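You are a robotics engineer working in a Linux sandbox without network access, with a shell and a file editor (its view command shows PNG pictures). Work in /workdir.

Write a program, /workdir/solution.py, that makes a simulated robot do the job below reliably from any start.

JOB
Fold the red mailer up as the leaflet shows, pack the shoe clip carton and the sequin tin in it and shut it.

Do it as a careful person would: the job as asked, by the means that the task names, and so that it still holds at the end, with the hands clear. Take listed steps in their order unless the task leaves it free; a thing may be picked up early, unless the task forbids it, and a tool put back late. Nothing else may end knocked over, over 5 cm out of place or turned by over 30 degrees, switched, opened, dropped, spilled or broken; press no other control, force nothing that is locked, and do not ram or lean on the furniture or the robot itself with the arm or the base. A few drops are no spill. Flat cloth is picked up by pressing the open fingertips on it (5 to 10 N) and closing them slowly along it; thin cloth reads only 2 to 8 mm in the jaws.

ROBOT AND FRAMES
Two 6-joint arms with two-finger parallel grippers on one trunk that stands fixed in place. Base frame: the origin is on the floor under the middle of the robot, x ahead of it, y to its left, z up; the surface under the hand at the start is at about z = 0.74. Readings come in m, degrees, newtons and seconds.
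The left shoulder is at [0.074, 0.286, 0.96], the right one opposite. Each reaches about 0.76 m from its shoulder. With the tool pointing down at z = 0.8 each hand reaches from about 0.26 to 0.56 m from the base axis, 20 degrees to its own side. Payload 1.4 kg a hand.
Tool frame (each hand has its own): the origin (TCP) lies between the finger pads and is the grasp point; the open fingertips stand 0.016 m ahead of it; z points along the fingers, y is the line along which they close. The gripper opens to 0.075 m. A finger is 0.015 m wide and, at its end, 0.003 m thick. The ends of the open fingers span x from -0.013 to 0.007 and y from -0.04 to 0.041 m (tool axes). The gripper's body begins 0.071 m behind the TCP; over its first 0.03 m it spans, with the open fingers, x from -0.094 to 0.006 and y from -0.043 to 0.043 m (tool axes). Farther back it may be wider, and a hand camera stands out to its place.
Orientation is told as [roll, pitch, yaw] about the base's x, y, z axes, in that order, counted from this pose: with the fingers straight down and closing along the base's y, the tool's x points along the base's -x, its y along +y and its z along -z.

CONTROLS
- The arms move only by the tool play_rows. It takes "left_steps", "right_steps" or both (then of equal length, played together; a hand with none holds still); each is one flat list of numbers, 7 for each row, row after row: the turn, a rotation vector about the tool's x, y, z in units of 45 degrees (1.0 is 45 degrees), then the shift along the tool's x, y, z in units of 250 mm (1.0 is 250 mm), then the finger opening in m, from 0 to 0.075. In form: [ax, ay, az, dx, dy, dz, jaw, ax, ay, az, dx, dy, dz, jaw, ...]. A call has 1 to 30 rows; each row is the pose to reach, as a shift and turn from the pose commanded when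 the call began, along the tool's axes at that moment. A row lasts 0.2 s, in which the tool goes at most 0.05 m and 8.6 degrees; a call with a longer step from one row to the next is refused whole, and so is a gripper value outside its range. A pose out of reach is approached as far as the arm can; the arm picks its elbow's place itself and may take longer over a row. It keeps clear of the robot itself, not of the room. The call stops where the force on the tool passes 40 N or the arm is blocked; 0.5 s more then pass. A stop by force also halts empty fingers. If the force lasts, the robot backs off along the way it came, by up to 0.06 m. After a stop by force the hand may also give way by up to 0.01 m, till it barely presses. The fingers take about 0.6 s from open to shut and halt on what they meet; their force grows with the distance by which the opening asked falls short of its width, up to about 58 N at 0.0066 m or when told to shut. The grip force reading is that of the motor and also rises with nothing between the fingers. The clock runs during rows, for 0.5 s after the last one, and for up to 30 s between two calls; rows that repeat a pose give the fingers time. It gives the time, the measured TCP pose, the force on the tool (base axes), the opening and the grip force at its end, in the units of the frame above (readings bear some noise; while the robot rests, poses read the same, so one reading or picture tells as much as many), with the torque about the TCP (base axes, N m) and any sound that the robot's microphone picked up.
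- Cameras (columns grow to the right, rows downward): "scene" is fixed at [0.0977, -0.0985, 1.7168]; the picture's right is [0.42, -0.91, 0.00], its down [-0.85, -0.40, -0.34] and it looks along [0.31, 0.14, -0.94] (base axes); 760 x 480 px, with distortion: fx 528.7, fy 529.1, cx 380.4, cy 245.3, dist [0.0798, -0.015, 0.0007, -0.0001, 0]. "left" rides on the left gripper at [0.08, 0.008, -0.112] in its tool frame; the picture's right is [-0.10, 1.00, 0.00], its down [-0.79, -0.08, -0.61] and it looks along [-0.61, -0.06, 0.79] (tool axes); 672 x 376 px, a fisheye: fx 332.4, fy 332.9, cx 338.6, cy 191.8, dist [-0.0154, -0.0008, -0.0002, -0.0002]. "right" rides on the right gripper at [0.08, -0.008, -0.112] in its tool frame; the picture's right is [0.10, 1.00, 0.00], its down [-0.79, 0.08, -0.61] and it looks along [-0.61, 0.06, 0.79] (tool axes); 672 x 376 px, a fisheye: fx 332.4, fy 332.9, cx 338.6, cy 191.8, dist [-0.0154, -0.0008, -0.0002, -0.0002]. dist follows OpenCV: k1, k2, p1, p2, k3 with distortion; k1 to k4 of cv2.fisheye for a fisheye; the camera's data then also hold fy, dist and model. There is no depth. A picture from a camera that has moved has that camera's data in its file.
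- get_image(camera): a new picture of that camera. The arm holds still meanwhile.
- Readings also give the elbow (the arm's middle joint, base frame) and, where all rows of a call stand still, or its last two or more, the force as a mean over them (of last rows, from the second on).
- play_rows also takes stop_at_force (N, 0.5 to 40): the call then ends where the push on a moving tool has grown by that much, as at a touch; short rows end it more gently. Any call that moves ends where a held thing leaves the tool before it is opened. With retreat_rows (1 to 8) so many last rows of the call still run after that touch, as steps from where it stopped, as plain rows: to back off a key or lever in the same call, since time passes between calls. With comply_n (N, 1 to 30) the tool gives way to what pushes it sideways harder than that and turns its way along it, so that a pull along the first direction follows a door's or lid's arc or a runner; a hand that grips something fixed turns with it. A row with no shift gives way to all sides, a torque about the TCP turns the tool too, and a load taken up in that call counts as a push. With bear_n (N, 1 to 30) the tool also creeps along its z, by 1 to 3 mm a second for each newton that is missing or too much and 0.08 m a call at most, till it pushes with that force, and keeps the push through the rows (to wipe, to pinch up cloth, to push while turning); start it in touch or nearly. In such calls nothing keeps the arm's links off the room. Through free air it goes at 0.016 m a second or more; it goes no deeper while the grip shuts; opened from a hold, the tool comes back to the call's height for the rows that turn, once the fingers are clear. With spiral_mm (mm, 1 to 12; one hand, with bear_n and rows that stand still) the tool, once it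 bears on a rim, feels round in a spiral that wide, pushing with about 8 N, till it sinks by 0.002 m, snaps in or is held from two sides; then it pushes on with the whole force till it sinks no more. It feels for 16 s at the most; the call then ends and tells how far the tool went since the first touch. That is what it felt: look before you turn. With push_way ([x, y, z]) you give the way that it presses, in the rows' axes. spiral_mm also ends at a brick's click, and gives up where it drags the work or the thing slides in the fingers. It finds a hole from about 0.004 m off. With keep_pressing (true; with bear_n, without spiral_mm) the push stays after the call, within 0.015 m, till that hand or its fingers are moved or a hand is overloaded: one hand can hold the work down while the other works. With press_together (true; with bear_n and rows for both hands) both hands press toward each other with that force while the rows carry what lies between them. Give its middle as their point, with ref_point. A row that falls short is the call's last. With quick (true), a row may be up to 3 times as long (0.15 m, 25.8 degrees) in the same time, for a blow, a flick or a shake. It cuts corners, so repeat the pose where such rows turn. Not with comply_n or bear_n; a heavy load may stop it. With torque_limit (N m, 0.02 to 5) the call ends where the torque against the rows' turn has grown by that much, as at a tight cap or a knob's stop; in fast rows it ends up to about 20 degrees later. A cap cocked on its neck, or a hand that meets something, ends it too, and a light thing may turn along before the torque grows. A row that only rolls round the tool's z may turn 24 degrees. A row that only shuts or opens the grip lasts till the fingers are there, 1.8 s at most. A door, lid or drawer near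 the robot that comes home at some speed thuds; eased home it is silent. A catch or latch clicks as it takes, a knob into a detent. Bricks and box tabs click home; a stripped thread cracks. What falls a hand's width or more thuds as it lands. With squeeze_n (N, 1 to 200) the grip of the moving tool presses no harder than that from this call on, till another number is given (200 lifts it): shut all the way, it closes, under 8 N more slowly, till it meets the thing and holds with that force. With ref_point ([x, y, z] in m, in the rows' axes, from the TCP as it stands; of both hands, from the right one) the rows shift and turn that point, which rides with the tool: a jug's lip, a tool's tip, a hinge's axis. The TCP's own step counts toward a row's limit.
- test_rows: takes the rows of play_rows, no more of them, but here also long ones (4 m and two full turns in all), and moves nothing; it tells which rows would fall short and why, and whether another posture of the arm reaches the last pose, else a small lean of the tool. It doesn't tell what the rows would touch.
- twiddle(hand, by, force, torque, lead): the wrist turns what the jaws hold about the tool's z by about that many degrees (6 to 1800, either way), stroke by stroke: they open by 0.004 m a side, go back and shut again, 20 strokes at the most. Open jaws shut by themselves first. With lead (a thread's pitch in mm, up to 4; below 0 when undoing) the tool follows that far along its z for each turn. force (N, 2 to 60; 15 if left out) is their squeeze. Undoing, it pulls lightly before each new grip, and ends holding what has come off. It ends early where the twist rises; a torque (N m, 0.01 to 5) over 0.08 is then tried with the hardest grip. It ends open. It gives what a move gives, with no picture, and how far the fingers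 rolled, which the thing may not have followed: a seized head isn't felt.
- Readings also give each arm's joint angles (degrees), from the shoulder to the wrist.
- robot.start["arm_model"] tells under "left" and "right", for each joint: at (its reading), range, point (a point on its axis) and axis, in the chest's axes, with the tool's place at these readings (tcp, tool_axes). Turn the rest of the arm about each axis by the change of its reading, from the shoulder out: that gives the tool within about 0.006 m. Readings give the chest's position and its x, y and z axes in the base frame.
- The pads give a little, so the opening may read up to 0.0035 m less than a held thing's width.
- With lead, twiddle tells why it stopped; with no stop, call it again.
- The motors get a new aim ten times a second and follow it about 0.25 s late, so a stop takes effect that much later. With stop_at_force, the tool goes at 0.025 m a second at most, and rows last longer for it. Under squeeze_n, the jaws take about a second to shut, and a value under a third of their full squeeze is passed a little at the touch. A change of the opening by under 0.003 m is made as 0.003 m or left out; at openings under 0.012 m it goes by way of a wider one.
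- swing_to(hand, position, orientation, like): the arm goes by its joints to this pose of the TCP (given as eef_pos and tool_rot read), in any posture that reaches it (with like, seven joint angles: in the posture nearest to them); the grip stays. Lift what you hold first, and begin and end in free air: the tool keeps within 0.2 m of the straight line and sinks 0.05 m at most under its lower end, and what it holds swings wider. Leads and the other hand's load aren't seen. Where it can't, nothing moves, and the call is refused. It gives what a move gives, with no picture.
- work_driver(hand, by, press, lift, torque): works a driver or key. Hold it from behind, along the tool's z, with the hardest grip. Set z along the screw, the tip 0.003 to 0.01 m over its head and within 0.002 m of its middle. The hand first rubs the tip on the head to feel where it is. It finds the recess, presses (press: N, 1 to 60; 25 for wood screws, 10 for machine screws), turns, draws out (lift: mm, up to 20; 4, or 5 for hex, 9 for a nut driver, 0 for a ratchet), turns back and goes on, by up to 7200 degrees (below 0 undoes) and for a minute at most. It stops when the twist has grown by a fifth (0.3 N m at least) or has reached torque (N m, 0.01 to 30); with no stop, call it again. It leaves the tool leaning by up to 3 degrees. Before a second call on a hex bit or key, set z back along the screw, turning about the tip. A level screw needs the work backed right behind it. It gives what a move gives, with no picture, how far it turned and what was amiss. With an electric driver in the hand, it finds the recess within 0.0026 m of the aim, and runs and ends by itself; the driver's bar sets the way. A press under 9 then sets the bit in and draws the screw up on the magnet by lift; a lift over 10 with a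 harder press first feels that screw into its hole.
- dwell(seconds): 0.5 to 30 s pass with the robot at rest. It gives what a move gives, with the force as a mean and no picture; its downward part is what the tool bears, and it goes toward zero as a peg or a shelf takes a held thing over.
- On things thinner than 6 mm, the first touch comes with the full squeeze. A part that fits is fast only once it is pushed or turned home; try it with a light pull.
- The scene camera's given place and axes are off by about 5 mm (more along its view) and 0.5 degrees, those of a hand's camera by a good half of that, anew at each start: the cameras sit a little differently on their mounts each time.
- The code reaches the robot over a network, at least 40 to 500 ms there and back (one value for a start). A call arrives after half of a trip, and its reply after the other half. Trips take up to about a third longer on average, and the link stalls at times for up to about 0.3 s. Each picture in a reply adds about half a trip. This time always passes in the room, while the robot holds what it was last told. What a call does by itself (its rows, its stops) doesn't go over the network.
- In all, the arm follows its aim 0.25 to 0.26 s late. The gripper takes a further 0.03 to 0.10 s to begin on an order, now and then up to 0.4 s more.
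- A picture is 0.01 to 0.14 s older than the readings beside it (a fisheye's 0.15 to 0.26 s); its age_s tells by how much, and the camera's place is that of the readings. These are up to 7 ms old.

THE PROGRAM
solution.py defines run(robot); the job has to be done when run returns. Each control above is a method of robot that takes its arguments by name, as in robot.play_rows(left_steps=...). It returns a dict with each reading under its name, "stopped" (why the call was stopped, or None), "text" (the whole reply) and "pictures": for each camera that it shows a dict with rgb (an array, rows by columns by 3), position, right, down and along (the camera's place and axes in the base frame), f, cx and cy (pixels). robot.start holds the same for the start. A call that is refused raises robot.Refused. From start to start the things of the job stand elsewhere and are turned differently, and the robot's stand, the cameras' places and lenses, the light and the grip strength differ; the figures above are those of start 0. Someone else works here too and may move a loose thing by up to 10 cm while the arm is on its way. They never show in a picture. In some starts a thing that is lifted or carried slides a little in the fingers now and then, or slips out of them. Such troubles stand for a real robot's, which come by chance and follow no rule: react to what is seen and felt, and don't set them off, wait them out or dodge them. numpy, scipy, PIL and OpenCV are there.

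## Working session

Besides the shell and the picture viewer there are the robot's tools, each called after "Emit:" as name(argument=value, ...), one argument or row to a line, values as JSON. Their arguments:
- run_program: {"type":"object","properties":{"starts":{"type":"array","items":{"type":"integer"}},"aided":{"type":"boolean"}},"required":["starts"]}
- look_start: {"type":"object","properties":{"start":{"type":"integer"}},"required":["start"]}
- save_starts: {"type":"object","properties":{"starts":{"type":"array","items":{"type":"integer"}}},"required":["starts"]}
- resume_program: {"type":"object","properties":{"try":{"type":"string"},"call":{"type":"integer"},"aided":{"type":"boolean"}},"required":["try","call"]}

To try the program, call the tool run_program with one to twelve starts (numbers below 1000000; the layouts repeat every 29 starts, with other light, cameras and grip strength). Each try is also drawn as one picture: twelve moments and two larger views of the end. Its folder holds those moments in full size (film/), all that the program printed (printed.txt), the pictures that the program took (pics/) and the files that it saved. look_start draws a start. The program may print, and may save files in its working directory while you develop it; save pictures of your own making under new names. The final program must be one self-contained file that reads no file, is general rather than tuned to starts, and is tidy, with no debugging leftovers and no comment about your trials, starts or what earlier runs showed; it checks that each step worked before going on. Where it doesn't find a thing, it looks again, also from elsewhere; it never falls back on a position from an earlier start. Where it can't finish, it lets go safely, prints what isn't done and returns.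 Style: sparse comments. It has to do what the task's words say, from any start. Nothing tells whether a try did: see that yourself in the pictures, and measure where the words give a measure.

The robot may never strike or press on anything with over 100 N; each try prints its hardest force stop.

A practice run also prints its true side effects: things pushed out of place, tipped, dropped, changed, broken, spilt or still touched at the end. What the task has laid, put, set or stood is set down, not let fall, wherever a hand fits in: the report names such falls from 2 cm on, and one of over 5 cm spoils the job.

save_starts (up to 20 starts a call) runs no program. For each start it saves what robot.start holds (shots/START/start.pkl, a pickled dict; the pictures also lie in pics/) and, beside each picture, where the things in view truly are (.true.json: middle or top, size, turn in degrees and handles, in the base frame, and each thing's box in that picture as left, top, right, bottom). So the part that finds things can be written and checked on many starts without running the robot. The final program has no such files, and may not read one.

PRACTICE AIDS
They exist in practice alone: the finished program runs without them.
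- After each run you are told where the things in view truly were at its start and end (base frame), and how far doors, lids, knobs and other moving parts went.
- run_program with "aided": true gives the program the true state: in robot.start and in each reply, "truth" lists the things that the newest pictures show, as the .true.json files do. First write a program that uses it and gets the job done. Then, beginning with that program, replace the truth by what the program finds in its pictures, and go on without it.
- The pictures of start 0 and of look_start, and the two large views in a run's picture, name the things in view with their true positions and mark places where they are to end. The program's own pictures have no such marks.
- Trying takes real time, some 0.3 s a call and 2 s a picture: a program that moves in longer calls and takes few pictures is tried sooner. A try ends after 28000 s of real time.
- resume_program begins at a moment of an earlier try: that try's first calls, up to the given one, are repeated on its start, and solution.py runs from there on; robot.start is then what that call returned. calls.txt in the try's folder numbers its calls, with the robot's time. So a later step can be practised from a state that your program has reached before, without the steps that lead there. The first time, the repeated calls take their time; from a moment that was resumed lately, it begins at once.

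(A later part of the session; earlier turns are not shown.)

```bash
cd /workdir && ls && wc -l src/*.py && cat mk && cat src/c_job.py
```

```text
__pycache__
mk
old
pics
runs
shots
solution.py
src
start0
w
  341 src/a_core.py
  434 src/b_vis.py
  283 src/c_job.py
  311 src/d_fold.py
  311 src/e_pack.py
   14 src/f_run.py
  113 src/x_dev.py
 1807 total
cat src/a_core.py src/b_vis.py src/c_job.py src/d_fold.py src/e_pack.py src/x_dev.py $1 > solution.py
[ -n "$2" ] && echo "STATE='$(base64 -w0 runs/$2*/state_$3.pkl)'" >> solution.py
python -m py_compile solution.py


# Work on the mailer is written for the left arm in the mailer's own axes (u, v, height above
# the table) and mirrored for the right arm, so v always grows toward the arm's own side.
BLANK_PLACE = np.array([394.0, 0, 17])
BENDING_PLACE = np.array([423.0, 0, 10])
BOX_PLACE = np.array([432.0, 0, 0])
CLOSING_PLACE = np.array([412.0, 0, 25])
VANTAGES = [(340, 240, 10), (410, 330, 0), (350, 150, 18), (330, 400, 18)]
WIDTHS = {'carton': 47, 'tin': 52}
EAR_IN = 62


def vec(*parts):
    return np.array(parts, float)


def sin(degrees):
    return np.sin(np.radians(degrees))


def cos(degrees):
    return np.cos(np.radians(degrees))


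def keyed(t, *rows):
    rows = np.array(rows, float)
    return [np.interp(t, rows[:, 0], column) for column in rows.T[1:]]


def hand(yaw, back=0.0, out=0.0):
    """Tool axes, the wrist leaning back toward the robot and out toward the arm's own side."""
    return rot(Y, -back) @ rot(X, -out) @ stance(yaw)


def rod(lean, bearing):
    return stance(bearing - 90, lean, bearing)


def slant(T, sweep, toe):
    """A way in from the side, swept toward the crease of a panel with the axes T and toed in toward it."""
    return T @ [-cos(toe) * sin(sweep), -cos(toe) * cos(sweep), sin(toe)]


def behind(w, by):
    return To(w.p - by * w.R[:, 2], w.R, w.jaw)


def unloaded(shape, *stops):
    return [To(w.p, w.R, w.jaw, 0 * Z) for w in (shape(t)[0] for t in stops)]


def beyond(rest, *stops):
    return [rest] + [t for t in stops if t > rest + 8]


def outside(name, point, angles):
    """A point on the outer face of a panel, and the panel's axes (normal last, pointing inward)."""
    T, t = unfold((0, 0, 0), [angles.get(crease, 0) for crease in CREASES])[name]
    return T @ [*point, -CARD / 2] + t - TABLE * Z, T


def against(name, point, R, angles, moment):
    """Shut fingers on the outside of a panel, turning it about its crease."""
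    panel = PANELS[name]
    p, T = outside(name, point, angles)
    f = np.linspace(0, 1, 60)[:, None, None]
    skin = np.concatenate([(h[:4] * (1 - f) + h[4:8] * f).reshape(-1, 3) for h in hand_hulls(p, R, 0, 1)[3:]])
    skin = (skin - p) @ T + [*point, 0]
    over = (skin @ panel.normals.T < (panel.outline * panel.normals).sum(1)).all(1)
    lever = np.linalg.norm(np.cross(panel.axis, [*point, 0] - panel.pivot))
    return To(p - T[:, 2] * skin[over, 2].max(), R, 0, moment / lever * T[:, 2]), T, angles


class Hands(Rig):
    """Moves in the mailer's axes."""

    def __init__(self, robot):
        super().__init__(robot)
        self.belief = Belief(self.arms)
        self.spots = {}

    def other(self, arm):
        return self.arms[arm is self.left]

    def axes(self, arm):
        return rot(Z, self.belief.place[2]) * [1, arm.side, 1]

    def world(self, arm, w):
        B, origin = self.axes(arm), np.r_[self.belief.place[:2], TABLE]
        return To(None if w.p is None else origin + B @ w.p, None if w.R is None else B @ w.R * [1, arm.side, 1], w.jaw,
                  None if w.load is None else np.r_[B @ w.load[:3], arm.side * B @ w.load[3:]], w.step)

    def aim(self, arm):
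        B, origin = self.axes(arm), np.r_[self.belief.place[:2], TABLE]
        return To(B.T @ (arm.aim[0] - origin), B.T @ arm.aim[1] * [1, arm.side, 1])

    def fixed(self, arm, p, R, jaw=None):
        """A waypoint that is tied to the table, not to the mailer (mirrored all the same)."""
        turn = self.axes(arm).T * [1, arm.side, 1]
        return To(turn @ p - self.axes(arm).T @ [*self.belief.place[:2], 0], turn @ R, jaw)

    def crease(self, arm, name):
        return CREASES.index(name.replace('left', arm.name) if arm else name)

    def angle(self, arm, name):
        return self.belief.angles[self.crease(arm, name)]

    def expect(self, arm, angles, spread=3.0):
        for name, angle in angles.items():
            self.belief.reset([self.belief.ANGLES.start + self.crease(arm, name)], angle, spread)

    def demand(self, condition, trouble):
        if not condition:
            raise Failed(trouble)

    def go(self, paths, step=30.0, hold=0, **options):
        paths = {arm: [self.world(arm, w) for w in path] for arm, path in paths.items()}
        self.demand(self.move(paths, step, hold, **options), 'a move was cut short')

    def room(self, arm, postures, jaws):
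        """For each posture, the least gap between the arm and everything else."""
        other = self.other(arm)
        read = np.array([arm.balls(q, jaw) for q, jaw in zip(postures, jaws)])
        P = np.array([arm.balls(q, jaw, True) for q, jaw in zip(postures, jaws)])
        x, y, z = np.moveaxis(P, -1, 0)
        beside = cdist(read.reshape(-1, 3), other.balls(other.q, other.width)) - BALLS[:, 5]
        trunk = read[..., 0] - np.where(np.abs(read[..., 1]) < 140, 184, 170) + 999 * (BALLS[:, 0] == 3)
        gaps = [z - TABLE, trunk, beside.min(1).reshape(x.shape) - 10,
                np.maximum(z - TABLE - 260, 665 - x), np.max([z - TABLE - 100, 400 + y, 490 - x], 0)]
        for name, (R, t) in unfold(self.belief.place, self.belief.angles).items():
            panel, local = PANELS[name], (P - t) @ R
            beyond = (local @ panel.normals.T - (panel.outline * panel.normals).sum(1)).max(-1)
            gaps.append(np.hypot(beyond.clip(0), local[..., 2]) - CARD / 2)
        for spot in self.spots.values():
            gaps.append(np.maximum(np.hypot(x - spot[0], y - spot[1]) - 45, z - TABLE - 20))
        return (np.min(gaps, 0) - BALLS[:, 5]).min(1)

    def route(self, arm, goal, jaw):
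        """Postures and openings that lead to a goal with room to spare."""
        ends, jaws = (arm.q, goal), (arm.jaw, jaw)
        tight, tips = self.room(arm, ends, jaws), [arm.pose(q) for q in ends]
        random, best = np.random.default_rng(0), (-np.inf,)
        for attempt in range(150):
            size = min(attempt, 25) * 6
            stops = [ends[0]]
            for q, (p, R) in zip(ends, tips):
                shift = random.uniform([-0.5, -0.3, 0, 0], [0.5, 1, 1, 0.7]) * size
                via = arm.solve(p + shift[:3] * [1, arm.side, 1] - shift[3] * R[:, 2], R, q)[0]
                stops.append(via + random.normal(0, size / 1000, 6) * (attempt % 2))
            stops = np.clip(stops + [goal], arm.limits[:, 0] + 0.05, arm.limits[:, 1] - 0.05)
            legs = [np.linspace(a, b, int(np.ceil((np.abs(b - a) / [0.05, 0.05, 0.05, 0.1, 0.1, 0.12]).max())) + 1)[1:]
                    for a, b in zip(stops, stops[1:])]
            path = np.concatenate(legs + [[goal]])
            openings = np.where(np.arange(len(path)) < len(legs[0]) + len(legs[1]) // 2, *jaws)
            far = cdist([arm.forward(q)[0] for q in path], [arm.forward(q)[0] for q in ends])
            spare = (self.room(arm, path, openings) - (tight - 2 + far / 5).min(1).clip(None, 24)).min()
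            best = max(best, (spare, -attempt, path, openings))
            if best[0] > -attempt / 20:
                break
        self.demand(best[0] > -12, 'no free way for the %s arm' % arm.name)
        return best[2:]

    def travel(self, arm, w, hold=0):
        if arm.adrift or np.linalg.norm(arm.pose()[0] - arm.aim[0]) > 15:
            self.anchor(arm)
        w = self.world(arm, w)
        goal, miss = arm.solve(w.p, w.R, HOME)
        self.demand(miss < 25, 'a place is out of the %s arm\'s reach' % arm.name)
        path = [To(*arm.pose(q), jaw) for q, jaw in zip(*self.route(arm, goal, arm.jaw if w.jaw is None else w.jaw))]
        arm.slack = arm.usual
        self.demand(self.move({arm: path}, 36, hold), 'a move was cut short')

    def hold(self, arm, u, v, R, jaw, push):
        """Press the card down on the table."""
        self.travel(arm, To(vec(u, v, 25), R, jaw))
        self.go({arm: [To(vec(u, v, 10), step=8), To(vec(u, v, 3), step=4), To(load=-push * Z / 2), To(load=-push * Z)]}, hold=1)

    def lift_off(self, arm, height=20.0):
        """Waypoints that take a hand up from where it presses."""
        p = self.aim(arm).p
        return [To(load=0 * Z), To(p + 8 * Z, step=8), To(p + height * Z)]

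    def park(self, *arms):
        for arm in arms or self.arms:
            self.travel(arm, self.fixed(arm, vec(390, 265, 135), hand(-10, 8, 24), 0), hold=1)

    def withdraw(self):
        """Let go and draw the hands back, the one that holds the mailer down last."""
        for arm in sorted(self.arms, key=lambda arm: -arm.load[2]):
            p, R = arm.pose()
            if arm.load.any() or self.room(arm, [arm.q], [arm.width])[0] < 15:
                jaw = min(arm.width + 20, OPEN) if arm.width > arm.jaw + 1.5 else arm.jaw
                self.move({arm: [To(p, R, load=0 * Z), To(jaw=jaw), To(), To(), To(p - 45 * R[:, 2] + 8 * Z)]}, 12)
            self.anchor(arm)

    def recover(self, failure):
        print('Backing off: %s.' % failure)
        self.withdraw()

    def shoot(self, arm):
        """A picture from a hand's camera or, for None, from the scene camera."""
        name = arm.name if arm else 'scene'
        view = View(self.robot.get_image(camera=name)['pictures'][name], arm)
        self.belief.prepare(view)
        return view

    def see(self, arms, doubtful):
        doubtful = [CREASES[self.crease(arms[0], name)] for name in doubtful]
        return self.belief.fit([self.shoot(arm) for arm in arms], doubtful)

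    def look(self, *arms, doubtful=()):
        before = self.belief.place.copy()
        self.demand(self.see(arms, doubtful), 'the mailer does not look as it should')
        self.demand(np.abs((self.belief.place - before) * [1, 1, 3]).max() < 35, 'the mailer has moved')

    def inspect(self, arm, doubtful=()):
        """Look at the mailer from both sides and, where it does not fit, once more from higher up."""
        cameras = arm, self.other(arm), None
        self.park(*cameras[:2])
        if not self.see(cameras, doubtful):
            for other in self.arms:
                self.travel(other, self.fixed(other, vec(340, 220, 230), hand(-25, 10, 15), 0), hold=1)
            self.demand(self.see(cameras, [*doubtful, 'front', 'back', 'lid']), 'the mailer cannot be made out')

    def repeat(self, step, arm, done, doubtful=(), tries=3):
        """Do a step until the pictures show that it has worked."""
        for _ in range(tries):
            if done():
                return
            try:
                step(arm)
            except Failed as failure:
                self.recover(failure)
            self.inspect(arm, doubtful)
        self.demand(done(), 'it did not work in %d tries' % tries)

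    def shut(self, arm, squeeze):
        self.go({arm: [To(jaw=0)]}, hold=5, squeeze_n=squeeze)
        for _ in range(4):
            width = arm.width
            self.wait()
            if width - arm.width < 0.5:
                break
        return arm.width

    def sweep(self, shapes, stops, limit=2.0, step=10.0):
        """Follow panels round their creases; what the fingertips lag behind is made up by a harder push."""
        extra = {arm: np.zeros(3) for arm in shapes}
        for start, end in zip(stops, stops[1:]):
            paths = {arm: [] for arm in shapes}
            for arm, shape in shapes.items():
                for t in np.linspace(start, end, int(abs(end - start) // 8) + 2)[1:]:
                    w, T, _ = shape(t)
                    w.load[:3] += T @ extra[arm]
                    paths[arm].append(w)
            self.go(paths, step)
            for arm, shape in shapes.items():
                extra[arm] = np.clip(extra[arm] + 0.7 * (self.axes(arm) @ shape(end)[1]).T @ arm.lacking(), -limit, limit)

    def prise(self, arm, crease, way, length, R):
        """Pin the card at a crease with one finger, catch the flap's edge with the other and roll the hand to lift it."""
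        def rolled(angle, width):
            T = rot(np.cross(way, Z), angle)
            half = width / 2 * T @ way
            pin = vec(*crease, CARD + 6 * abs(R[2, 0])) - np.clip(width - length, 0, 5) * way
            return To(pin + half, T @ R, load=np.r_[-20 * Z, np.cross(half, 20 * Z) * (1 if angle > 0 else 0.2)])

        wide = min(length + 11, OPEN)
        w = rolled(-2, wide)
        self.travel(arm, To(w.p + 45 * Z, w.R, OPEN))
        self.go({arm: [To(w.p + 30 * Z, step=12)]}, hold=2)
        self.look(arm)
        self.go({arm: [To(w.p + 7 * Z, w.R, wide)]}, 6)
        self.settle(arm)
        self.go({arm: [To(w.p, step=4), w]}, hold=1)
        self.go({arm: [To(rolled(-2, length + 5).p, jaw=length - 7)]}, hold=5, squeeze_n=26)
        for angles in [7], [14], [21, 28, 35]:
            self.go({arm: [rolled(angle, max(arm.width + 3, length)) for angle in angles]}, 5)
        self.wait(3)
        w = rolled(35, length)
        self.go({arm: [To(load=w.load / 4), To(jaw=min(length + 4, OPEN), load=0 * Z), To(),
                       To(w.p - 15 * w.R[:, 2], step=8), To(w.p - 15 * w.R[:, 2] + 20 * Z)]})
```

```bash
cd /workdir && cat src/d_fold.py
```

```text
class Folder(Hands):
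    """From the flat blank to the open box."""

    def __init__(self, robot):
        super().__init__(robot)
        self.locked = set()

    def survey(self):
        """Find the flat blank."""
        belief = self.belief
        for arm in self.arms:
            self.anchor(arm)
        for x, y, back in VANTAGES:
            self.go({arm: [self.fixed(arm, vec(x, y, 200), hand(0, back, 5), OPEN)] for arm in self.arms}, 36, hold=2)
            views = [self.shoot(arm) for arm in (None, *self.arms)]
            found = [belief.search([view], reach=100) for view in views]
            areas = [view.overlap(unfold(x[:3], x[3:])) for view, x in zip(views, found)]
            if max(areas) > 35e3:
                belief.reset(belief.PLACE, found[np.argmax(areas)][:3], [15, 15, 4])
                return
        raise Failed('the mailer is nowhere to be seen')

    def calibrate(self, *poses):
        """Learn the arms' and cameras' errors from pictures of the flat blank."""
        belief = self.belief
        x, y = np.clip(belief.place[:2], [360, -90], [440, 90])
        for u, v, height, yaw, lean, toward in poses:
            paths = {}
            for arm in self.arms:
                w = self.fixed(arm, vec(x + u, y * arm.side + v, height), stance(yaw, lean, toward), OPEN)
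                paths[arm] = [To(w.p + 10 * Z, w.R, OPEN), To(w.p, step=5)]
            self.go(paths, hold=2)
            for arm in self.arms:
                self.learn(arm)
            for view in [self.shoot(arm) for arm in self.arms]:
                belief.absorb(view)
        belief.absorb(self.shoot(None))

    def near(self, goal, by):
        return np.abs((self.belief.place - goal) * [1, 1, 3]).max() < by

    def drag(self, goal):
        """Slide the blank to another place under two fingertips."""
        def touch(arm, place):
            p = vec(place[0], place[1] * arm.side, 3) + rot(Z, place[2] * arm.side) @ (118 * Y)
            return self.fixed(arm, p, hand(-20, np.interp(p[0], [270, 380, 500], [-18, 6, 18]), 16), 0)

        def shape(arm, t):
            w, way = touch(arm, start + (goal - start) * t / length), touch(arm, goal).p - touch(arm, start).p
            return To(w.p, w.R, 0, 2.4 * way / max(np.linalg.norm(way), 10) - 6 * Z), np.eye(3), {}

        for arm in self.arms:
            w = touch(arm, self.belief.place)
            self.travel(arm, To(w.p + 45 * Z, w.R, 0), hold=1)
        self.look(*self.arms)
        start = self.belief.place.copy()
        length = np.linalg.norm((goal - start) * [1, 1, 2])
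        self.go({arm: [To(w.p + 9 * Z, w.R, step=10), To(w.p, step=4), To(load=-6 * Z)]
                 for arm in self.arms for w in [touch(arm, start)]}, hold=1)
        stops = [*np.linspace(0, length, int(length // 35) + 2), length, length]
        self.sweep({arm: partial(shape, arm) for arm in self.arms}, stops, limit=vec(2.5, 2.5, 0))
        self.go({arm: self.lift_off(arm, 40) for arm in self.arms})
        self.belief.reset(self.belief.PLACE, goal, [6, 6, 3])

    def prise_front(self, arm):
        self.prise(arm, (-51.5, 40), -X, 58.5, hand(-90))
        self.expect(arm, {'front': 16})

    def front_wall(self, holder):
        """Push the front wall up and well over, so that it springs back to upright."""
        pusher, R = self.other(holder), hand(-92, 23, 46)

        def shape(t):
            r, over = keyed(t, (66, 58.5, 13), (92, 44, 0))
            moment, skew = keyed(t, (14, 340, 35), (36, 300, 25), (70, 280, 8), (100, 290, 0), (135, 290, -15),
                                 (147, 400, -15))
            moment *= np.clip((t - rest) / 22, 0, 1)
            T = rot(Y, t)
            edge = vec(-51.5, 55, CARD / 2) + T @ [-r, 0, -CARD / 2]
            tip = edge + min(over, (edge[2] - 11) / -R[2, 2]) * R[:, 2]
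            return To(tip + 25 * R[:, 1], R, 50, moment / r * T @ [sin(skew) / cos(skew), 0, 1]), T, {'front': t}

        self.hold(holder, 12, 15, hand(-30, -16, 38), 0, 20)
        rest = self.angle(pusher, 'front')
        w, = unloaded(shape, rest)
        self.travel(pusher, To(w.p + [0, 10, 45], R, OPEN), hold=2)
        self.look(pusher)
        self.go({pusher: [To(w.p + [-11, 0, 22], jaw=50), To(w.p + [-10, 0, 0], step=5)]})
        self.settle(pusher)
        self.sweep({pusher: shape}, beyond(rest, 25, 38, 55, 72, 90, 108, 125, 138, 147), limit=1.5)
        self.wait(3)
        self.go({pusher: unloaded(shape, 140, 120, 100, 75)}, 12)
        self.expect(holder, {'front': 85})
        self.go({pusher: [behind(self.aim(pusher), 50)], holder: self.lift_off(holder)})

    def prise_wing(self, arm):
        self.prise(arm, (170, 77.2), Y, 49.3, hand(0, 34, 0))
        self.expect(arm, {'left wing': 16})

    def lift_back(self, lifter):
        """Get a finger under the wing and raise the back wall by the lid."""
        holder, rest = self.other(lifter), self.angle(lifter, 'back')

        def shape(t):
            r, v, sweep, toe, jaw, moment = keyed(
                t, (0, 114, 92, -17, -21, 75, 340), (12, 111, 78, -12, -22, 75, 340), (30, 106, 60, -2, -23, 75, 340),
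                (45, 104, 58, 8, -19, 70, 320), (70, 104, 58, 20, -6, 50, 270), (90, 104, 58, 24, 4, 40, 270))
            T = rot(Y, -t)
            R = aimed(slant(T, sweep, toe), -rot(Y, -min(t, 21 + 0.7 * t))[:, 2])
            tip = np.maximum(vec(51.5, v, CARD / 2) + T @ [r, 0, -CARD / 2], [-99, 0, 3])
            moment *= np.clip((t - rest) / 12, 0, 1)
            return To(tip - jaw / 2 * R[:, 1], R, jaw, moment / r * T[:, 2]), T, {'back': t}

        def beside(t):
            w, = unloaded(shape, t)
            return To(w.p - (1.3 * t + 62) * w.R[:, 2] * [1, 1, min(t / 20, 1)], w.R, w.jaw)

        self.hold(holder, -3, 45, hand(-92, 2, 24), 0, 20)
        start = max(rest - 12, 0)
        w = beside(start)
        self.travel(lifter, To(w.p + 25 * Z, w.R, w.jaw))
        self.go({lifter: [To(w.p + 5 * Z)]}, 8)
        self.settle(lifter)
        self.go({lifter: [w, *unloaded(shape, start)]}, 8)
        self.sweep({lifter: shape}, beyond(start, 15, 35, 55, 75, 90), limit=1.5)
        self.wait(2)
        self.expect(holder, {'back': 48})
        self.go({lifter: unloaded(shape, 80, 60, 45, 34) + [beside(34)]}, 16)
        self.go({holder: self.lift_off(holder)})

    def bend_back(self, arm):
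        """Take the back wall by its ear and bend it well over. The hand bears straight down, so nothing slides."""
        rest, ear = self.angle(arm, 'back'), self.angle(arm, 'left back ear')

        def shape(t, moment=0, push=9, toe=None):
            toe = np.interp(t, [40, 55, 90, 120, 140], [24, 14, 0, -8, -18]) if toe is None else toe
            T = rot(Y, -t) @ rot(X, toe)
            tip = vec(51.5, 85, CARD / 2) + T @ [28, 26, 0]
            couple = np.cross(vec(51.5, 70, 0) - tip, -push * Z) - moment * Y
            return To(tip, T @ rot(Y, 90) @ hand(-90, 0, 54), load=np.r_[-push * Z, couple])

        w, at = shape(rest), shape(rest, toe=ear).p
        self.travel(arm, behind(To(at, w.R, 40), 55))
        self.go({arm: [To(at)]}, 10, hold=1)
        self.settle(arm, within=2)
        self.demand(1 < self.shut(arm, 50) < 6, 'the ear is not between the fingers')
        self.go({arm: [w]}, 6)
        for angles in np.linspace(rest + 8, 100, 6), np.linspace(108, 142, 5):
            self.go({arm: [shape(t, np.interp(t, [rest, rest + 25, 130, 142], [0, 290, 290, 400])) for t in angles]}, 8)
        self.wait(3)
        self.go({arm: [shape(t, (t - 80) * 3.5) for t in np.linspace(132, 82, 6)]}, 12)
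        self.expect(arm, {'back': 80, 'left back ear': 0})
        self.release(arm)

    def grip_front(self, arm):
        lean = max(90 - self.angle(arm, 'front'), 0)
        at = vec(-51.5 - 46 * sin(lean), 38, 46)
        self.travel(arm, To(at + 34 * Z, hand(-90, lean, 54), 45))
        self.go({arm: [To(at)]}, 12, hold=1)
        self.settle(arm)
        self.demand(self.shut(arm, 25) < 6, 'the front wall is not between the fingers')

    def carry(self, arm, goal):
        """Slide the mailer to another place by the wall in the hand."""
        w = self.aim(arm)
        self.belief.reset(self.belief.PLACE, goal, [4, 4, 2])
        self.go({arm: [To(w.p + Z, w.R, load=0 * Z)]}, 8, hold=1)
        self.go({arm: [To(w.p, load=-3 * Z)]}, 8, hold=1)

    def release(self, arm, jaw=35):
        self.go({arm: [To(load=0 * Z), To(jaw=jaw), To(), To(), behind(self.aim(arm), 45)]}, 15)

    def shift(self, goal, arm):
        self.grip_front(arm)
        self.carry(arm, goal)
        self.release(arm)

    def ear(self, arm, wall):
        name, ahead = 'left %s ear' % wall, 1 if wall == 'back' else -1
        upright, rest = self.angle(arm, wall), self.angle(arm, name)
        ends = min(upright + 3, 88)
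        stances = {'back': [(0, 0, 0, 57), (25, -10, 26, 56), (45, -40, 40, 48), (65, -72, 38, 48), (90, -82, 30, 48)],
                   'front': [(0, -90, 11, 43), (90, -90, 6, 47), (145, -90, -8, 48)]}[wall]

        def shape(t, farther=0):
            # The fingertips spiral down and outward, so that their friction draws the wall upright.
            lean, height, reach = keyed(t, (0, upright, 82, 30), (70, 88, 76, 33), (115, ends, 75, 33))
            moment = np.interp(t - rest, [0, 15, 35, 80], [0, 60, 80, 80])
            return against(name, (height * ahead, 85 + reach + farther), hand(*keyed(t, *stances)),
                           {wall: lean, name: t}, moment)

        w, T, _ = shape(rest)
        w = To(w.p - 8 * T[:, 2], w.R, 0)
        self.travel(arm, behind(w, 35))
        self.go({arm: [w]}, 10)
        self.sweep({arm: shape}, beyond(rest, 30, 60, 90, 120, 146), limit=1)
        self.wait(2)
        back = unloaded(lambda t: shape(t, 3), 135, 120, 100, 78)
        self.expect(arm, {name: 80})
        self.go({arm: back + [To(back[-1].p + 20 * Y), behind(To(back[-1].p + 20 * Y, back[-1].R), 20)]}, 14)

    def ears(self, arm):
        holder = self.other(arm)
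        self.grip_front(holder)
        self.carry(holder, BOX_PLACE)
        for wall in 'back', 'front':
            if self.angle(arm, 'left %s ear' % wall) < EAR_IN:
                self.park(arm)
                self.look(arm, doubtful=['back'])
                self.ear(arm, wall)
        self.park(arm)
        self.release(holder)

    def prise_side(self, arm):
        self.prise(arm, (-28, 147.3), Y, 64.1, hand(0, 18, 0))
        self.expect(arm, {'left inner': 17})

    def steady(self, arm):
        """Take the back wall by its ear and hold it upright."""
        def shape(t, ear=90):
            T = rot(Y, 90 - t)
            at = vec(51.5, 85, CARD / 2) + T @ [-30 * sin(ear), 30 * cos(ear), 18]
            return To(at, T @ hand(0, 42, 0), load=np.interp(t, [80, 96], [0, -7]) * Z)

        rest = self.angle(arm, 'back')
        w = shape(rest, self.angle(arm, 'left back ear'))
        self.travel(arm, behind(To(w.p, w.R, 36), 55))
        self.go({arm: [To(w.p)]}, 12, hold=1)
        self.demand(1 < self.shut(arm, 20) < 12, 'the ear is not between the fingers')
        self.go({arm: [shape(t) for t in np.linspace(rest, 96, 4)[1:]] if arm.width < 6 else [To(load=-5 * Z)]}, 8, hold=1)
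        self.expect(arm, {'back': 88, 'left back ear': 90})

    def flap(self, outer, top, inner, reach):
        """A point on the outside of the inner wall, the wall's axes (normal last) and the angles."""
        angles = {'left outer': outer, 'left top': top, 'left inner': inner}
        return *outside('left inner', (-18, 154.1 + reach), angles), angles

    def raise_side(self, arm):
        rest = [self.angle(arm, 'left ' + name) for name in ('outer', 'top', 'inner')]

        def shape(t):
            bend = np.interp(t, [0, 30], [0, 11])
            tip, T, angles = self.flap(rest[0] + t, rest[1] + bend, rest[2] + bend, 38)
            R = hand(0, 0, np.interp(t, [0, 40, 80], [69, 62, 52]))
            return To(tip - 25 * R[:, 1], R, 50, np.interp(t, [0, 30], [0, 2]) * T[:, 2]), T, angles

        self.hold(self.other(arm), -10, 32, hand(0, 22, 8), 0, 14)
        R = hand(0, 0, 69)
        self.travel(arm, To(vec(-18, 222, 25) - 25 * R[:, 1], R, 50))
        self.go({arm: [To(vec(-18, 222, 8) - 25 * R[:, 1])]}, 6)
        self.settle(arm)
        self.go({arm: [To(vec(-18, 220, 3.3) - 25 * R[:, 1]), To(vec(-18, 192, 3.8) - 25 * R[:, 1])]}, 6)
        self.sweep({arm: shape}, [0, 15, 35, 60, 80], limit=1)
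        back = unloaded(shape, 65, 50, 35, 20)
        self.expect(arm, {'left outer': 35, 'left top': rest[1] + 2, 'left inner': rest[2] + 2}, 6)
        self.go({arm: back + [behind(back[-1], 35)]}, 16)
        self.go({self.other(arm): self.lift_off(self.other(arm), 30)})

    def roll_side(self, arm):
        rest = [self.angle(arm, 'left ' + name) for name in ('outer', 'top', 'inner')]
        start, bent = sum(rest), rest[1] + rest[2]

        def shape(t):
            outer = np.interp(t, [start, start + 50, 115 + bent], [rest[0], rest[0] + 28, 90])
            fold = t - outer
            tip, T, angles = self.flap(outer, fold / 2, fold / 2, 37)
            out, back = keyed(t, (60, 52, 10), (130, 50, 18), (155, 30, 22), (180, 18, 24), (210, 4, 24), (240, 0, 24))
            R = hand(0, back, out)
            tip = tip + np.interp(t, [150, 220], [3, 0]) * R[:, 1] + 6 * sin(back) * max(0, -T[2, 2]) * Z
            jaw = np.clip((91 - tip[1]) / R[1, 1], 12, 50) if t > 180 else 50
            push = np.interp(t, [start, start + 50, 115 + bent, 145 + bent], [0, 2, 2, 4.5]) * T[:, 2]
            return To(tip + jaw / 2 * R[:, 1], R, jaw, push if t < 180 else -4 * Z), T, angles

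        w, T, _ = shape(start)
        self.travel(arm, To(w.p - 22 * T[:, 2], w.R, 50))
        self.sweep({arm: shape}, [start, start + 25] + [t for t in range(105, 186, 20) if t > start + 35], limit=1.5)
        self.sweep({arm: shape}, [185, 220, 260], limit=0)

    def pinch_side(self, arm):
        self.go({arm: [To(jaw=30), To(), To(vec(-12, 80, 12), load=0 * Z)]}, 6, hold=1)
        self.demand(self.shut(arm, 28) < 12 or self.shut(arm, 50) < 12, 'the inner wall does not go home')
        self.go({arm: [To(jaw=40), To(), To(), behind(self.aim(arm), 62)]}, 15)
        self.expect(arm, {'left outer': 90, 'left top': 80, 'left inner': 99, 'left front ear': 90, 'left back ear': 90}, 1)

    def click_side(self, arm):
        """Press on the top of the double wall until its tab clicks into the slot."""
        self.travel(arm, To(vec(-4, 82, 82), hand(-90, 12, 10), 0))
        self.go({arm: [To(vec(-4, 82, 70))]}, 6)
        self.settle(arm)
        self.go({arm: [To(vec(-4, 82, 62))]}, 4)
        for push in 6, 11, 15, 19, 23:
            self.go({arm: [To(load=-push * Z)]}, hold=2)
            if 'click' in self.heard:
                self.locked.add(arm)
                break
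        self.go({arm: self.lift_off(arm, 30)})

    def lock_side(self, arm):
        holder = self.other(arm)
        self.steady(holder)
        self.heard = ''
        if self.angle(arm, 'left top') + self.angle(arm, 'left inner') < 150:
            self.roll_side(arm)
        else:
            self.travel(arm, To(vec(-35, 80, 72), hand(0, 24, 0), 36))
        self.pinch_side(arm)
        self.click_side(arm)
        self.park(arm)
        self.release(holder)
```

```bash
cd /workdir && cat src/e_pack.py src/f_run.py
```

```text
class Packer(Folder):
    """From the open box to the shut one."""

    def __init__(self, robot):
        super().__init__(robot)
        self.carried = None

    def withdraw(self):
        """An item that is still in a hand is put back on the table first."""
        carried, self.carried = self.carried, None
        if carried and carried[0].width > 30:
            arm, name, lean = carried
            p, berth = self.aim(arm).p, self.grip_at(arm, self.berth(arm), 0, 0).p
            self.go({arm: [To(vec(*p[:2], 105)), To(vec(*berth[:2], 105))]}, 15)
            self.set_down(arm, name, lean)
        super().withdraw()

    def find(self, name, first=0):
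        """Look for an item from one place after another."""
        for x, y, back in np.roll(VANTAGES, -first, 0):
            for arm in self.arms:
                self.travel(arm, self.fixed(arm, vec(x, y, 200), hand(0, back, 5), 0), hold=1)
            for cameras in self.arms, [None]:
                score, *spot = max(self.shoot(arm).spot(name, (430, 0), 560) for arm in cameras)
                if score > 0.33:
                    return vec(*spot)
        raise Failed('the %s is nowhere to be seen' % name)

    def grip_at(self, arm, spot, yaw, lean):
        return self.fixed(arm, vec(spot[0], spot[1] * arm.side, 4 + 5 * abs(sin(lean))), rot(Z, yaw) @ hand(0, lean), OPEN)

    def ease(self, arm, w):
        """How comfortable a waypoint is for the arm."""
        w = self.world(arm, w)
        q, miss = arm.solve(w.p, w.R, HOME)
        margin = np.degrees(np.minimum(q - arm.limits[:, 0], arm.limits[:, 1] - q)).min()
        room = self.room(arm, [arm.solve(w.p + 25 * Z, w.R, q)[0]], [w.jaw])[0]
        return min(margin, 18) + min(np.degrees(q[2]), 70) + min(room, 15) + 8 * w.R[1, 0] * arm.side - 10 * miss

    def take(self, name, leans):
        """Grip an item and lift it a little."""
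        for attempt in range(5):
            spot = self.spots.pop(name) if name in self.spots else self.find(name, attempt)
            arm = self.left if spot[1] > 0 else self.right
            yaws = (-70, -40, 0) if name == 'tin' else wrap(spot[2] * arm.side + vec(0, 180))
            yaw, lean = max(((yaw, lean) for yaw in yaws for lean in leans),
                            key=lambda way: self.ease(arm, self.grip_at(arm, spot, *way)) - abs(way[1] - leans[0]) / 4)
            w = self.grip_at(arm, spot, yaw, lean)
            self.travel(arm, To(w.p + 50 * Z, w.R, OPEN), hold=2)
            score, *seen = self.shoot(arm).spot(name, spot, 130)
            turn = 0 if name == 'tin' else wrap(2 * (seen[2] * arm.side - yaw)) / 2
            if score > 0.33:
                self.spots[name] = vec(*seen)
                if np.linalg.norm(seen[:2] - spot[:2]) < 25 and abs(turn) < 13:
                    break
        else:
            raise Failed('the %s is not where it seemed to be' % name)
        w = self.grip_at(arm, seen, yaw + turn, lean)
        self.go({arm: [To(w.p + 24 * Z, w.R)]}, 10)
        self.settle(arm, within=2)
        self.go({arm: [w]}, 8, hold=1)
        self.settle(arm, within=2)
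        del self.spots[name]
        self.demand(abs(self.shut(arm, 14) - WIDTHS[name]) < 5, 'the %s is not between the fingers' % name)
        self.carried = arm, name, lean
        self.go({arm: [To(w.p + 10 * Z, step=8), To(w.p + 22 * Z)]})
        return self.carried

    def berth(self, arm):
        """A place for an item beside the room that the folding takes."""
        poses = unfold(self.belief.place, self.belief.angles)
        edge = max((PANELS[name].outline @ R[1] * arm.side).max() + t[1] * arm.side for name, (R, t) in poses.items())
        return vec(410, max(385, edge + 62) * arm.side)

    def set_down(self, arm, name, lean):
        spot = self.berth(arm)
        w = self.grip_at(arm, spot, -40, lean)
        self.go({arm: [To(w.p + 22 * Z, w.R)]}, 20)
        self.settle(arm, within=3)
        self.go({arm: [To(w.p + Z)]}, 8, hold=1)
        self.carried = None
        self.go({arm: [To(jaw=OPEN), To(), To(), To(w.p + 20 * Z, step=10), To(w.p + 50 * Z)]}, hold=1)
        score, *seen = self.shoot(arm).spot(name, spot, 130)
        self.demand(score > 0.33, 'the %s is not where it was set down' % name)
        self.spots[name] = vec(*seen)

    def set_aside(self, name):
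        for _ in range(5):
            try:
                if name not in self.spots:
                    self.spots[name] = self.find(name)
                x, y, _ = self.spots[name]
                if abs(y) > 365 and abs(x - 410) < 40:
                    return
                self.set_down(*self.take(name, (0, 15, -15, 30, -30)))
            except Failed as failure:
                self.recover(failure)
        raise Failed('the %s cannot be set aside' % name)

    def put_in(self, arm, name, lean, floor):
        R = hand(-90, 13, lean)
        p = vec(10, 0, floor + 11 + 5 * abs(sin(lean)))
        self.go({arm: [To(vec(-5, 215, 40), R), To(vec(-10, 170, 100)), To(vec(-10, 0, 100))]}, 24)
        self.go({arm: [To(vec(2, 0, 76))]}, 10)
        self.settle(arm)
        self.demand(arm.width > 30, 'the %s has slipped' % name)
        self.go({arm: [To(p)]}, 8, hold=1)
        self.settle(arm, within=2)
        self.carried = None
        self.go({arm: [To(jaw=arm.width + 9), To(), To(), To(p + [-4, 0, 30], step=8), To(vec(-8, 0, 105))]}, 15, hold=1)

    def inside(self, spot):
        return (np.abs(rot(Z, -self.belief.place[2])[:2, :2] @ (spot[:2] - self.belief.place[:2])) < [45, 72]).all()

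    def pack(self, name, floor):
        for _ in range(4):
            try:
                arm, _, lean = self.take(name, (15, 0, 30))
                self.put_in(arm, name, lean, floor)
                score, *seen = self.shoot(arm).spot(name, self.belief.place, 100, floor)
                self.park(arm)
                if score > 0.2 and self.inside(vec(*seen)):
                    return
            except Failed as failure:
                self.recover(failure)
            self.inspect(self.left)
            self.spots[name] = self.find(name)
            if self.inside(self.spots[name]):
                del self.spots[name]
                return
        raise Failed('the %s does not get into the mailer' % name)

    def hold_front(self, arm, place):
        """Have the other hand bring the box to a place and hold it down there."""
        holder = self.other(arm)
        self.grip_front(holder)
        self.carry(holder, place)
        self.go({holder: [To(load=-10 * Z)]})
        self.look(arm)

    def wing(self, arm):
        name = 'left wing'
        self.hold_front(arm, (417, 0, 0))
        rest, back, lid = (self.angle(arm, n) for n in (name, 'back', 'lid'))
        stances = (0, -90, 0, 62), (60, -90, 10, 62), (120, -90, 35, 58), (165, -90, 48, 41)

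        def shape(t):
            moment = np.interp(t - rest, [0, 15, 35, 80], [0, 110, 160, 170])
            give = np.interp(t, [0, 30, 90, 160, 180], [0, 6, 2, -6, -8])
            return against(name, (162, 77.2 + 38), hand(*keyed(t, *stances)),
                           {'back': back, 'lid': lid + give, name: t}, moment)

        w, T, _ = shape(rest)
        w = To(w.p - 10 * T[:, 2], w.R, 0)
        self.travel(arm, behind(w, 35))
        self.go({arm: [w]}, 10)
        self.sweep({arm: shape}, beyond(rest, 30, 60, 90, 120, 145, 165, 180), limit=1.5)
        self.wait(2)
        back = unloaded(shape, 150, 130, 110, 88)
        self.expect(arm, {name: 93})
        self.go({arm: back + [To(back[-1].p + 20 * Y), behind(To(back[-1].p + 20 * Y, back[-1].R), 20)]}, 14)
        self.park(arm)
        self.release(self.other(arm))

    def tuck(self, arm):
        """Take the tuck flap by its faces and turn it about its crease while the lid gives way backward."""
        self.hold_front(arm, (440, 0, 0))
        back, lid, rest = (self.angle(arm, name) for name in ('back', 'lid', 'tuck'))

        def shape(t):
            tuck, lean, on_tuck, on_lid = keyed(
                t, (0, rest, lid, 0, 0), (14, rest + 14, lid, 260, 0), (45, 45, -6, 270, 150), (70, 70, -16, 280, 250),
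                (124, 124, -47, 280, 280), (160, 95, -22, 0, 0), (185, 72, -8, 0, 0), (200, 58, 6, -60, -150))
            angles = {'back': back, 'lid': lean, 'tuck': tuck}
            tip, T = outside('tuck', (234, 9), angles)
            push = (on_tuck + on_lid) / 100 * vec(cos(lean), 0, sin(lean))
            R = hand(-90, back + lean + tuck - 90, 38)
            return To(tip + CARD / 2 * T[:, 2], R, 0, np.r_[push, np.cross(T @ [-24, 0, 0], push) - on_tuck * Y]), T, angles

        w, = unloaded(shape, 0)
        self.travel(arm, To(w.p + 42 * Z + 20 * Y, w.R, 40))
        self.go({arm: [To(w.p)]}, 12, hold=1)
        self.settle(arm)
        self.demand(self.shut(arm, 45) < 6, 'the tuck flap is not between the fingers')
        self.sweep({arm: shape}, [0, 20, 45, 70, 97, 124])
        self.wait(2)
        self.sweep({arm: shape}, [124, 185, 200], limit=0)
        self.expect(arm, {'tuck': 60, 'lid': -1}, 5)
        p = self.aim(arm).p
        self.go({arm: [To(jaw=30, load=0 * Z), To(), To(), To(p + [5, 25, 10]), To(p + [10, 100, 14])]}, 15)
        self.park(arm)
        self.carry(self.other(arm), CLOSING_PLACE)
        self.release(self.other(arm))

    def close(self, front):
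        """One hand bends the tuck flap in from the front while the other brings the lid down from behind."""
        rear = self.other(front)
        lid, tuck = self.angle(front, 'lid'), self.angle(front, 'tuck')

        def angles(t):
            least, bent = keyed(t, (0, lid, tuck), (8, lid + 5, max(tuck + 10, 76)), (16, lid + 12, max(tuck + 15, 87)),
                                (32, 25, 99), (48, 42, 114), (64, 56, 118), (80, 67, 112))
            return {'back': 90, 'lid': max(least, lid + min(t, 8) / 2), 'tuck': bent}

        def on_tuck(t):
            reach, lean, moment = keyed(t, (0, 32, 18, 0), (8, 33, 18, 30), (16, 34, 20, 75), (32, 35, 24, 155),
                                        (48, 36, 28, 230), (64, 35, 31, 250), (80, 24, 32, 170))
            return against('tuck', (210 + reach, 0), hand(-68, lean, 30), angles(t), moment)

        def on_lid(t):
            reach, lean, moment = keyed(t, (16, 48, -30, 0), (32, 39, -25, 50), (48, 32, -20, 170), (64, 32, -16, 230),
                                        (80, 32, -16, 250))
            return against('lid', (110.2 + reach, 0), hand(-20, lean, 45), angles(t), moment)

        behind_lid, = unloaded(on_lid, 16)
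        self.travel(rear, To(behind_lid.p + [36, 10, 15], behind_lid.R, 0))
        w, T, _ = on_tuck(0)
        self.travel(front, To(w.p - 28 * T[:, 2], w.R, 0))
        self.go({front: [To(w.p - 10 * T[:, 2])], rear: [To(behind_lid.p + 22 * X)]}, 8)
        self.settle(front, rear, within=2)
        self.sweep({front: on_tuck}, [0, 0, 8, 16], limit=1.5)
        self.go({rear: [behind_lid]}, 8)
        self.sweep({front: on_tuck, rear: on_lid}, range(16, 81, 8), limit=2.5)
        self.expect(front, {'lid': 75, 'tuck': 100})
        p = self.aim(front).p
        self.go({front: [To(p + [-8, 0, 4], load=0 * Z), To(p + [-10, 8, 45], hand(-68, 24, 30)), To(vec(-32, 12, 112))]}, 8)
        self.go({front: [To(vec(-32, 12, 80), load=-2 * Z)]}, 8)
        self.go({rear: [To(load=0 * Z), To(self.aim(rear).p + [12, 5, 25])]}, 12)
        self.go({front: [To(vec(-34, 12, 63), load=-4 * Z), To(load=-7 * Z), To(load=-10 * Z)]}, 6, hold=2)
        self.wait(2)
        self.expect(front, {'lid': 91, 'tuck': 88})
        self.go({front: self.lift_off(front, 50)})


class Job(Packer):
    def prepare(self):
        self.survey()
        self.calibrate((20, 130, 120, 0, 10, 90), (60, 120, 90, 30, 35, 110), (-20, 110, 60, -30, 45, 80),
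                       (-40, 135, 70, -85, 5, 90))
        for name in WIDTHS:
            self.set_aside(name)
        self.inspect(self.left)
        self.lay_out(12)
        self.calibrate((40, 130, 50, -10, 25, 170), (50, 125, 80, 20, 35, 110), (-20, 115, 55, -45, 45, 80),
                       (-40, 135, 60, -85, 5, 90))
        self.park()

    def lay_out(self, by):
        self.repeat(lambda arm: self.drag(BLANK_PLACE), self.left, lambda: self.near(BLANK_PLACE, by), tries=4)

    def bring(self, place, arm):
        self.repeat(partial(self.shift, place), arm, lambda: self.near(place, 15))

    def raise_walls(self):
        arm = self.left

        def until(step, name, least, *others, tries=3):
            self.repeat(step, arm, lambda: self.angle(arm, name) > least, [name, *others], tries)

        until(self.prise_front, 'front', 8, tries=4)
        until(self.front_wall, 'front', 74, 'left front ear', 'right front ear')
        self.bring(BLANK_PLACE, self.right)
        until(self.prise_wing, 'left wing', 8, tries=4)
        until(self.lift_back, 'back', 38, 'left wing')
        self.bring(BENDING_PLACE, self.right)
        until(self.bend_back, 'back', 66, 'left back ear')

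    def turn_ears_in(self):
        names = 'left back ear', 'left front ear'
        for arm in self.arms:
            self.repeat(self.ears, arm, lambda: min(self.angle(arm, name) for name in names) > EAR_IN,
                        ['front', 'back', *names])

    def fold_sides(self):
        names = 'left outer', 'left top', 'left inner'
        for arm in self.arms:
            self.bring(BOX_PLACE, self.other(arm))
            self.repeat(self.prise_side, arm, lambda: sum(self.angle(arm, name) for name in names) > 9, names[2:])
            self.repeat(self.raise_side, arm, lambda: self.angle(arm, names[0]) > 22, names[::2])
            self.repeat(self.lock_side, arm, lambda: arm in self.locked, names)

    def pack_items(self):
        self.bring(BOX_PLACE, self.right)
        self.pack('carton', CARD)
        self.inspect(self.left)
        self.pack('tin', CARD + 17)
        self.inspect(self.left)

    def bend_flaps(self):
        for arm in self.arms:
            self.repeat(self.wing, arm, lambda: self.angle(arm, 'left wing') > 78, ['lid', 'left wing'])
        self.repeat(self.tuck, self.left, lambda: self.angle(self.left, 'tuck') > 42, ['lid', 'tuck'])

    def shut_lid(self):
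        self.bring(CLOSING_PLACE, self.right)
        self.repeat(self.close, self.right, lambda: self.angle(self.right, 'lid') > 84, ['lid'])

    def give_up(self):
        try:
            self.withdraw()
            self.park()
        except (Failed, self.robot.Refused) as failure:
            print('The hands stay where they are: %s.' % failure)

    def stages(self):
        return [('laying the blank out', self.prepare), ('raising the front and back walls', self.raise_walls),
                ('turning the ears in', self.turn_ears_in), ('folding the side walls', self.fold_sides),
                ('packing the carton and the tin', self.pack_items), ('bending the wings and the tuck flap', self.bend_flaps),
                ('shutting the lid', self.shut_lid)]


def run(robot):
    job = Job(robot)
    stages = job.stages()
    try:
        while stages:
            stages[0][1]()
            del stages[0]
    except (Failed, robot.Refused) as failure:
        print('Stopped: %s. Not done: %s.' % (failure, '; '.join(name for name, _ in stages)))
        job.give_up()
    else:
        print('The mailer is folded, packed and shut.')
```

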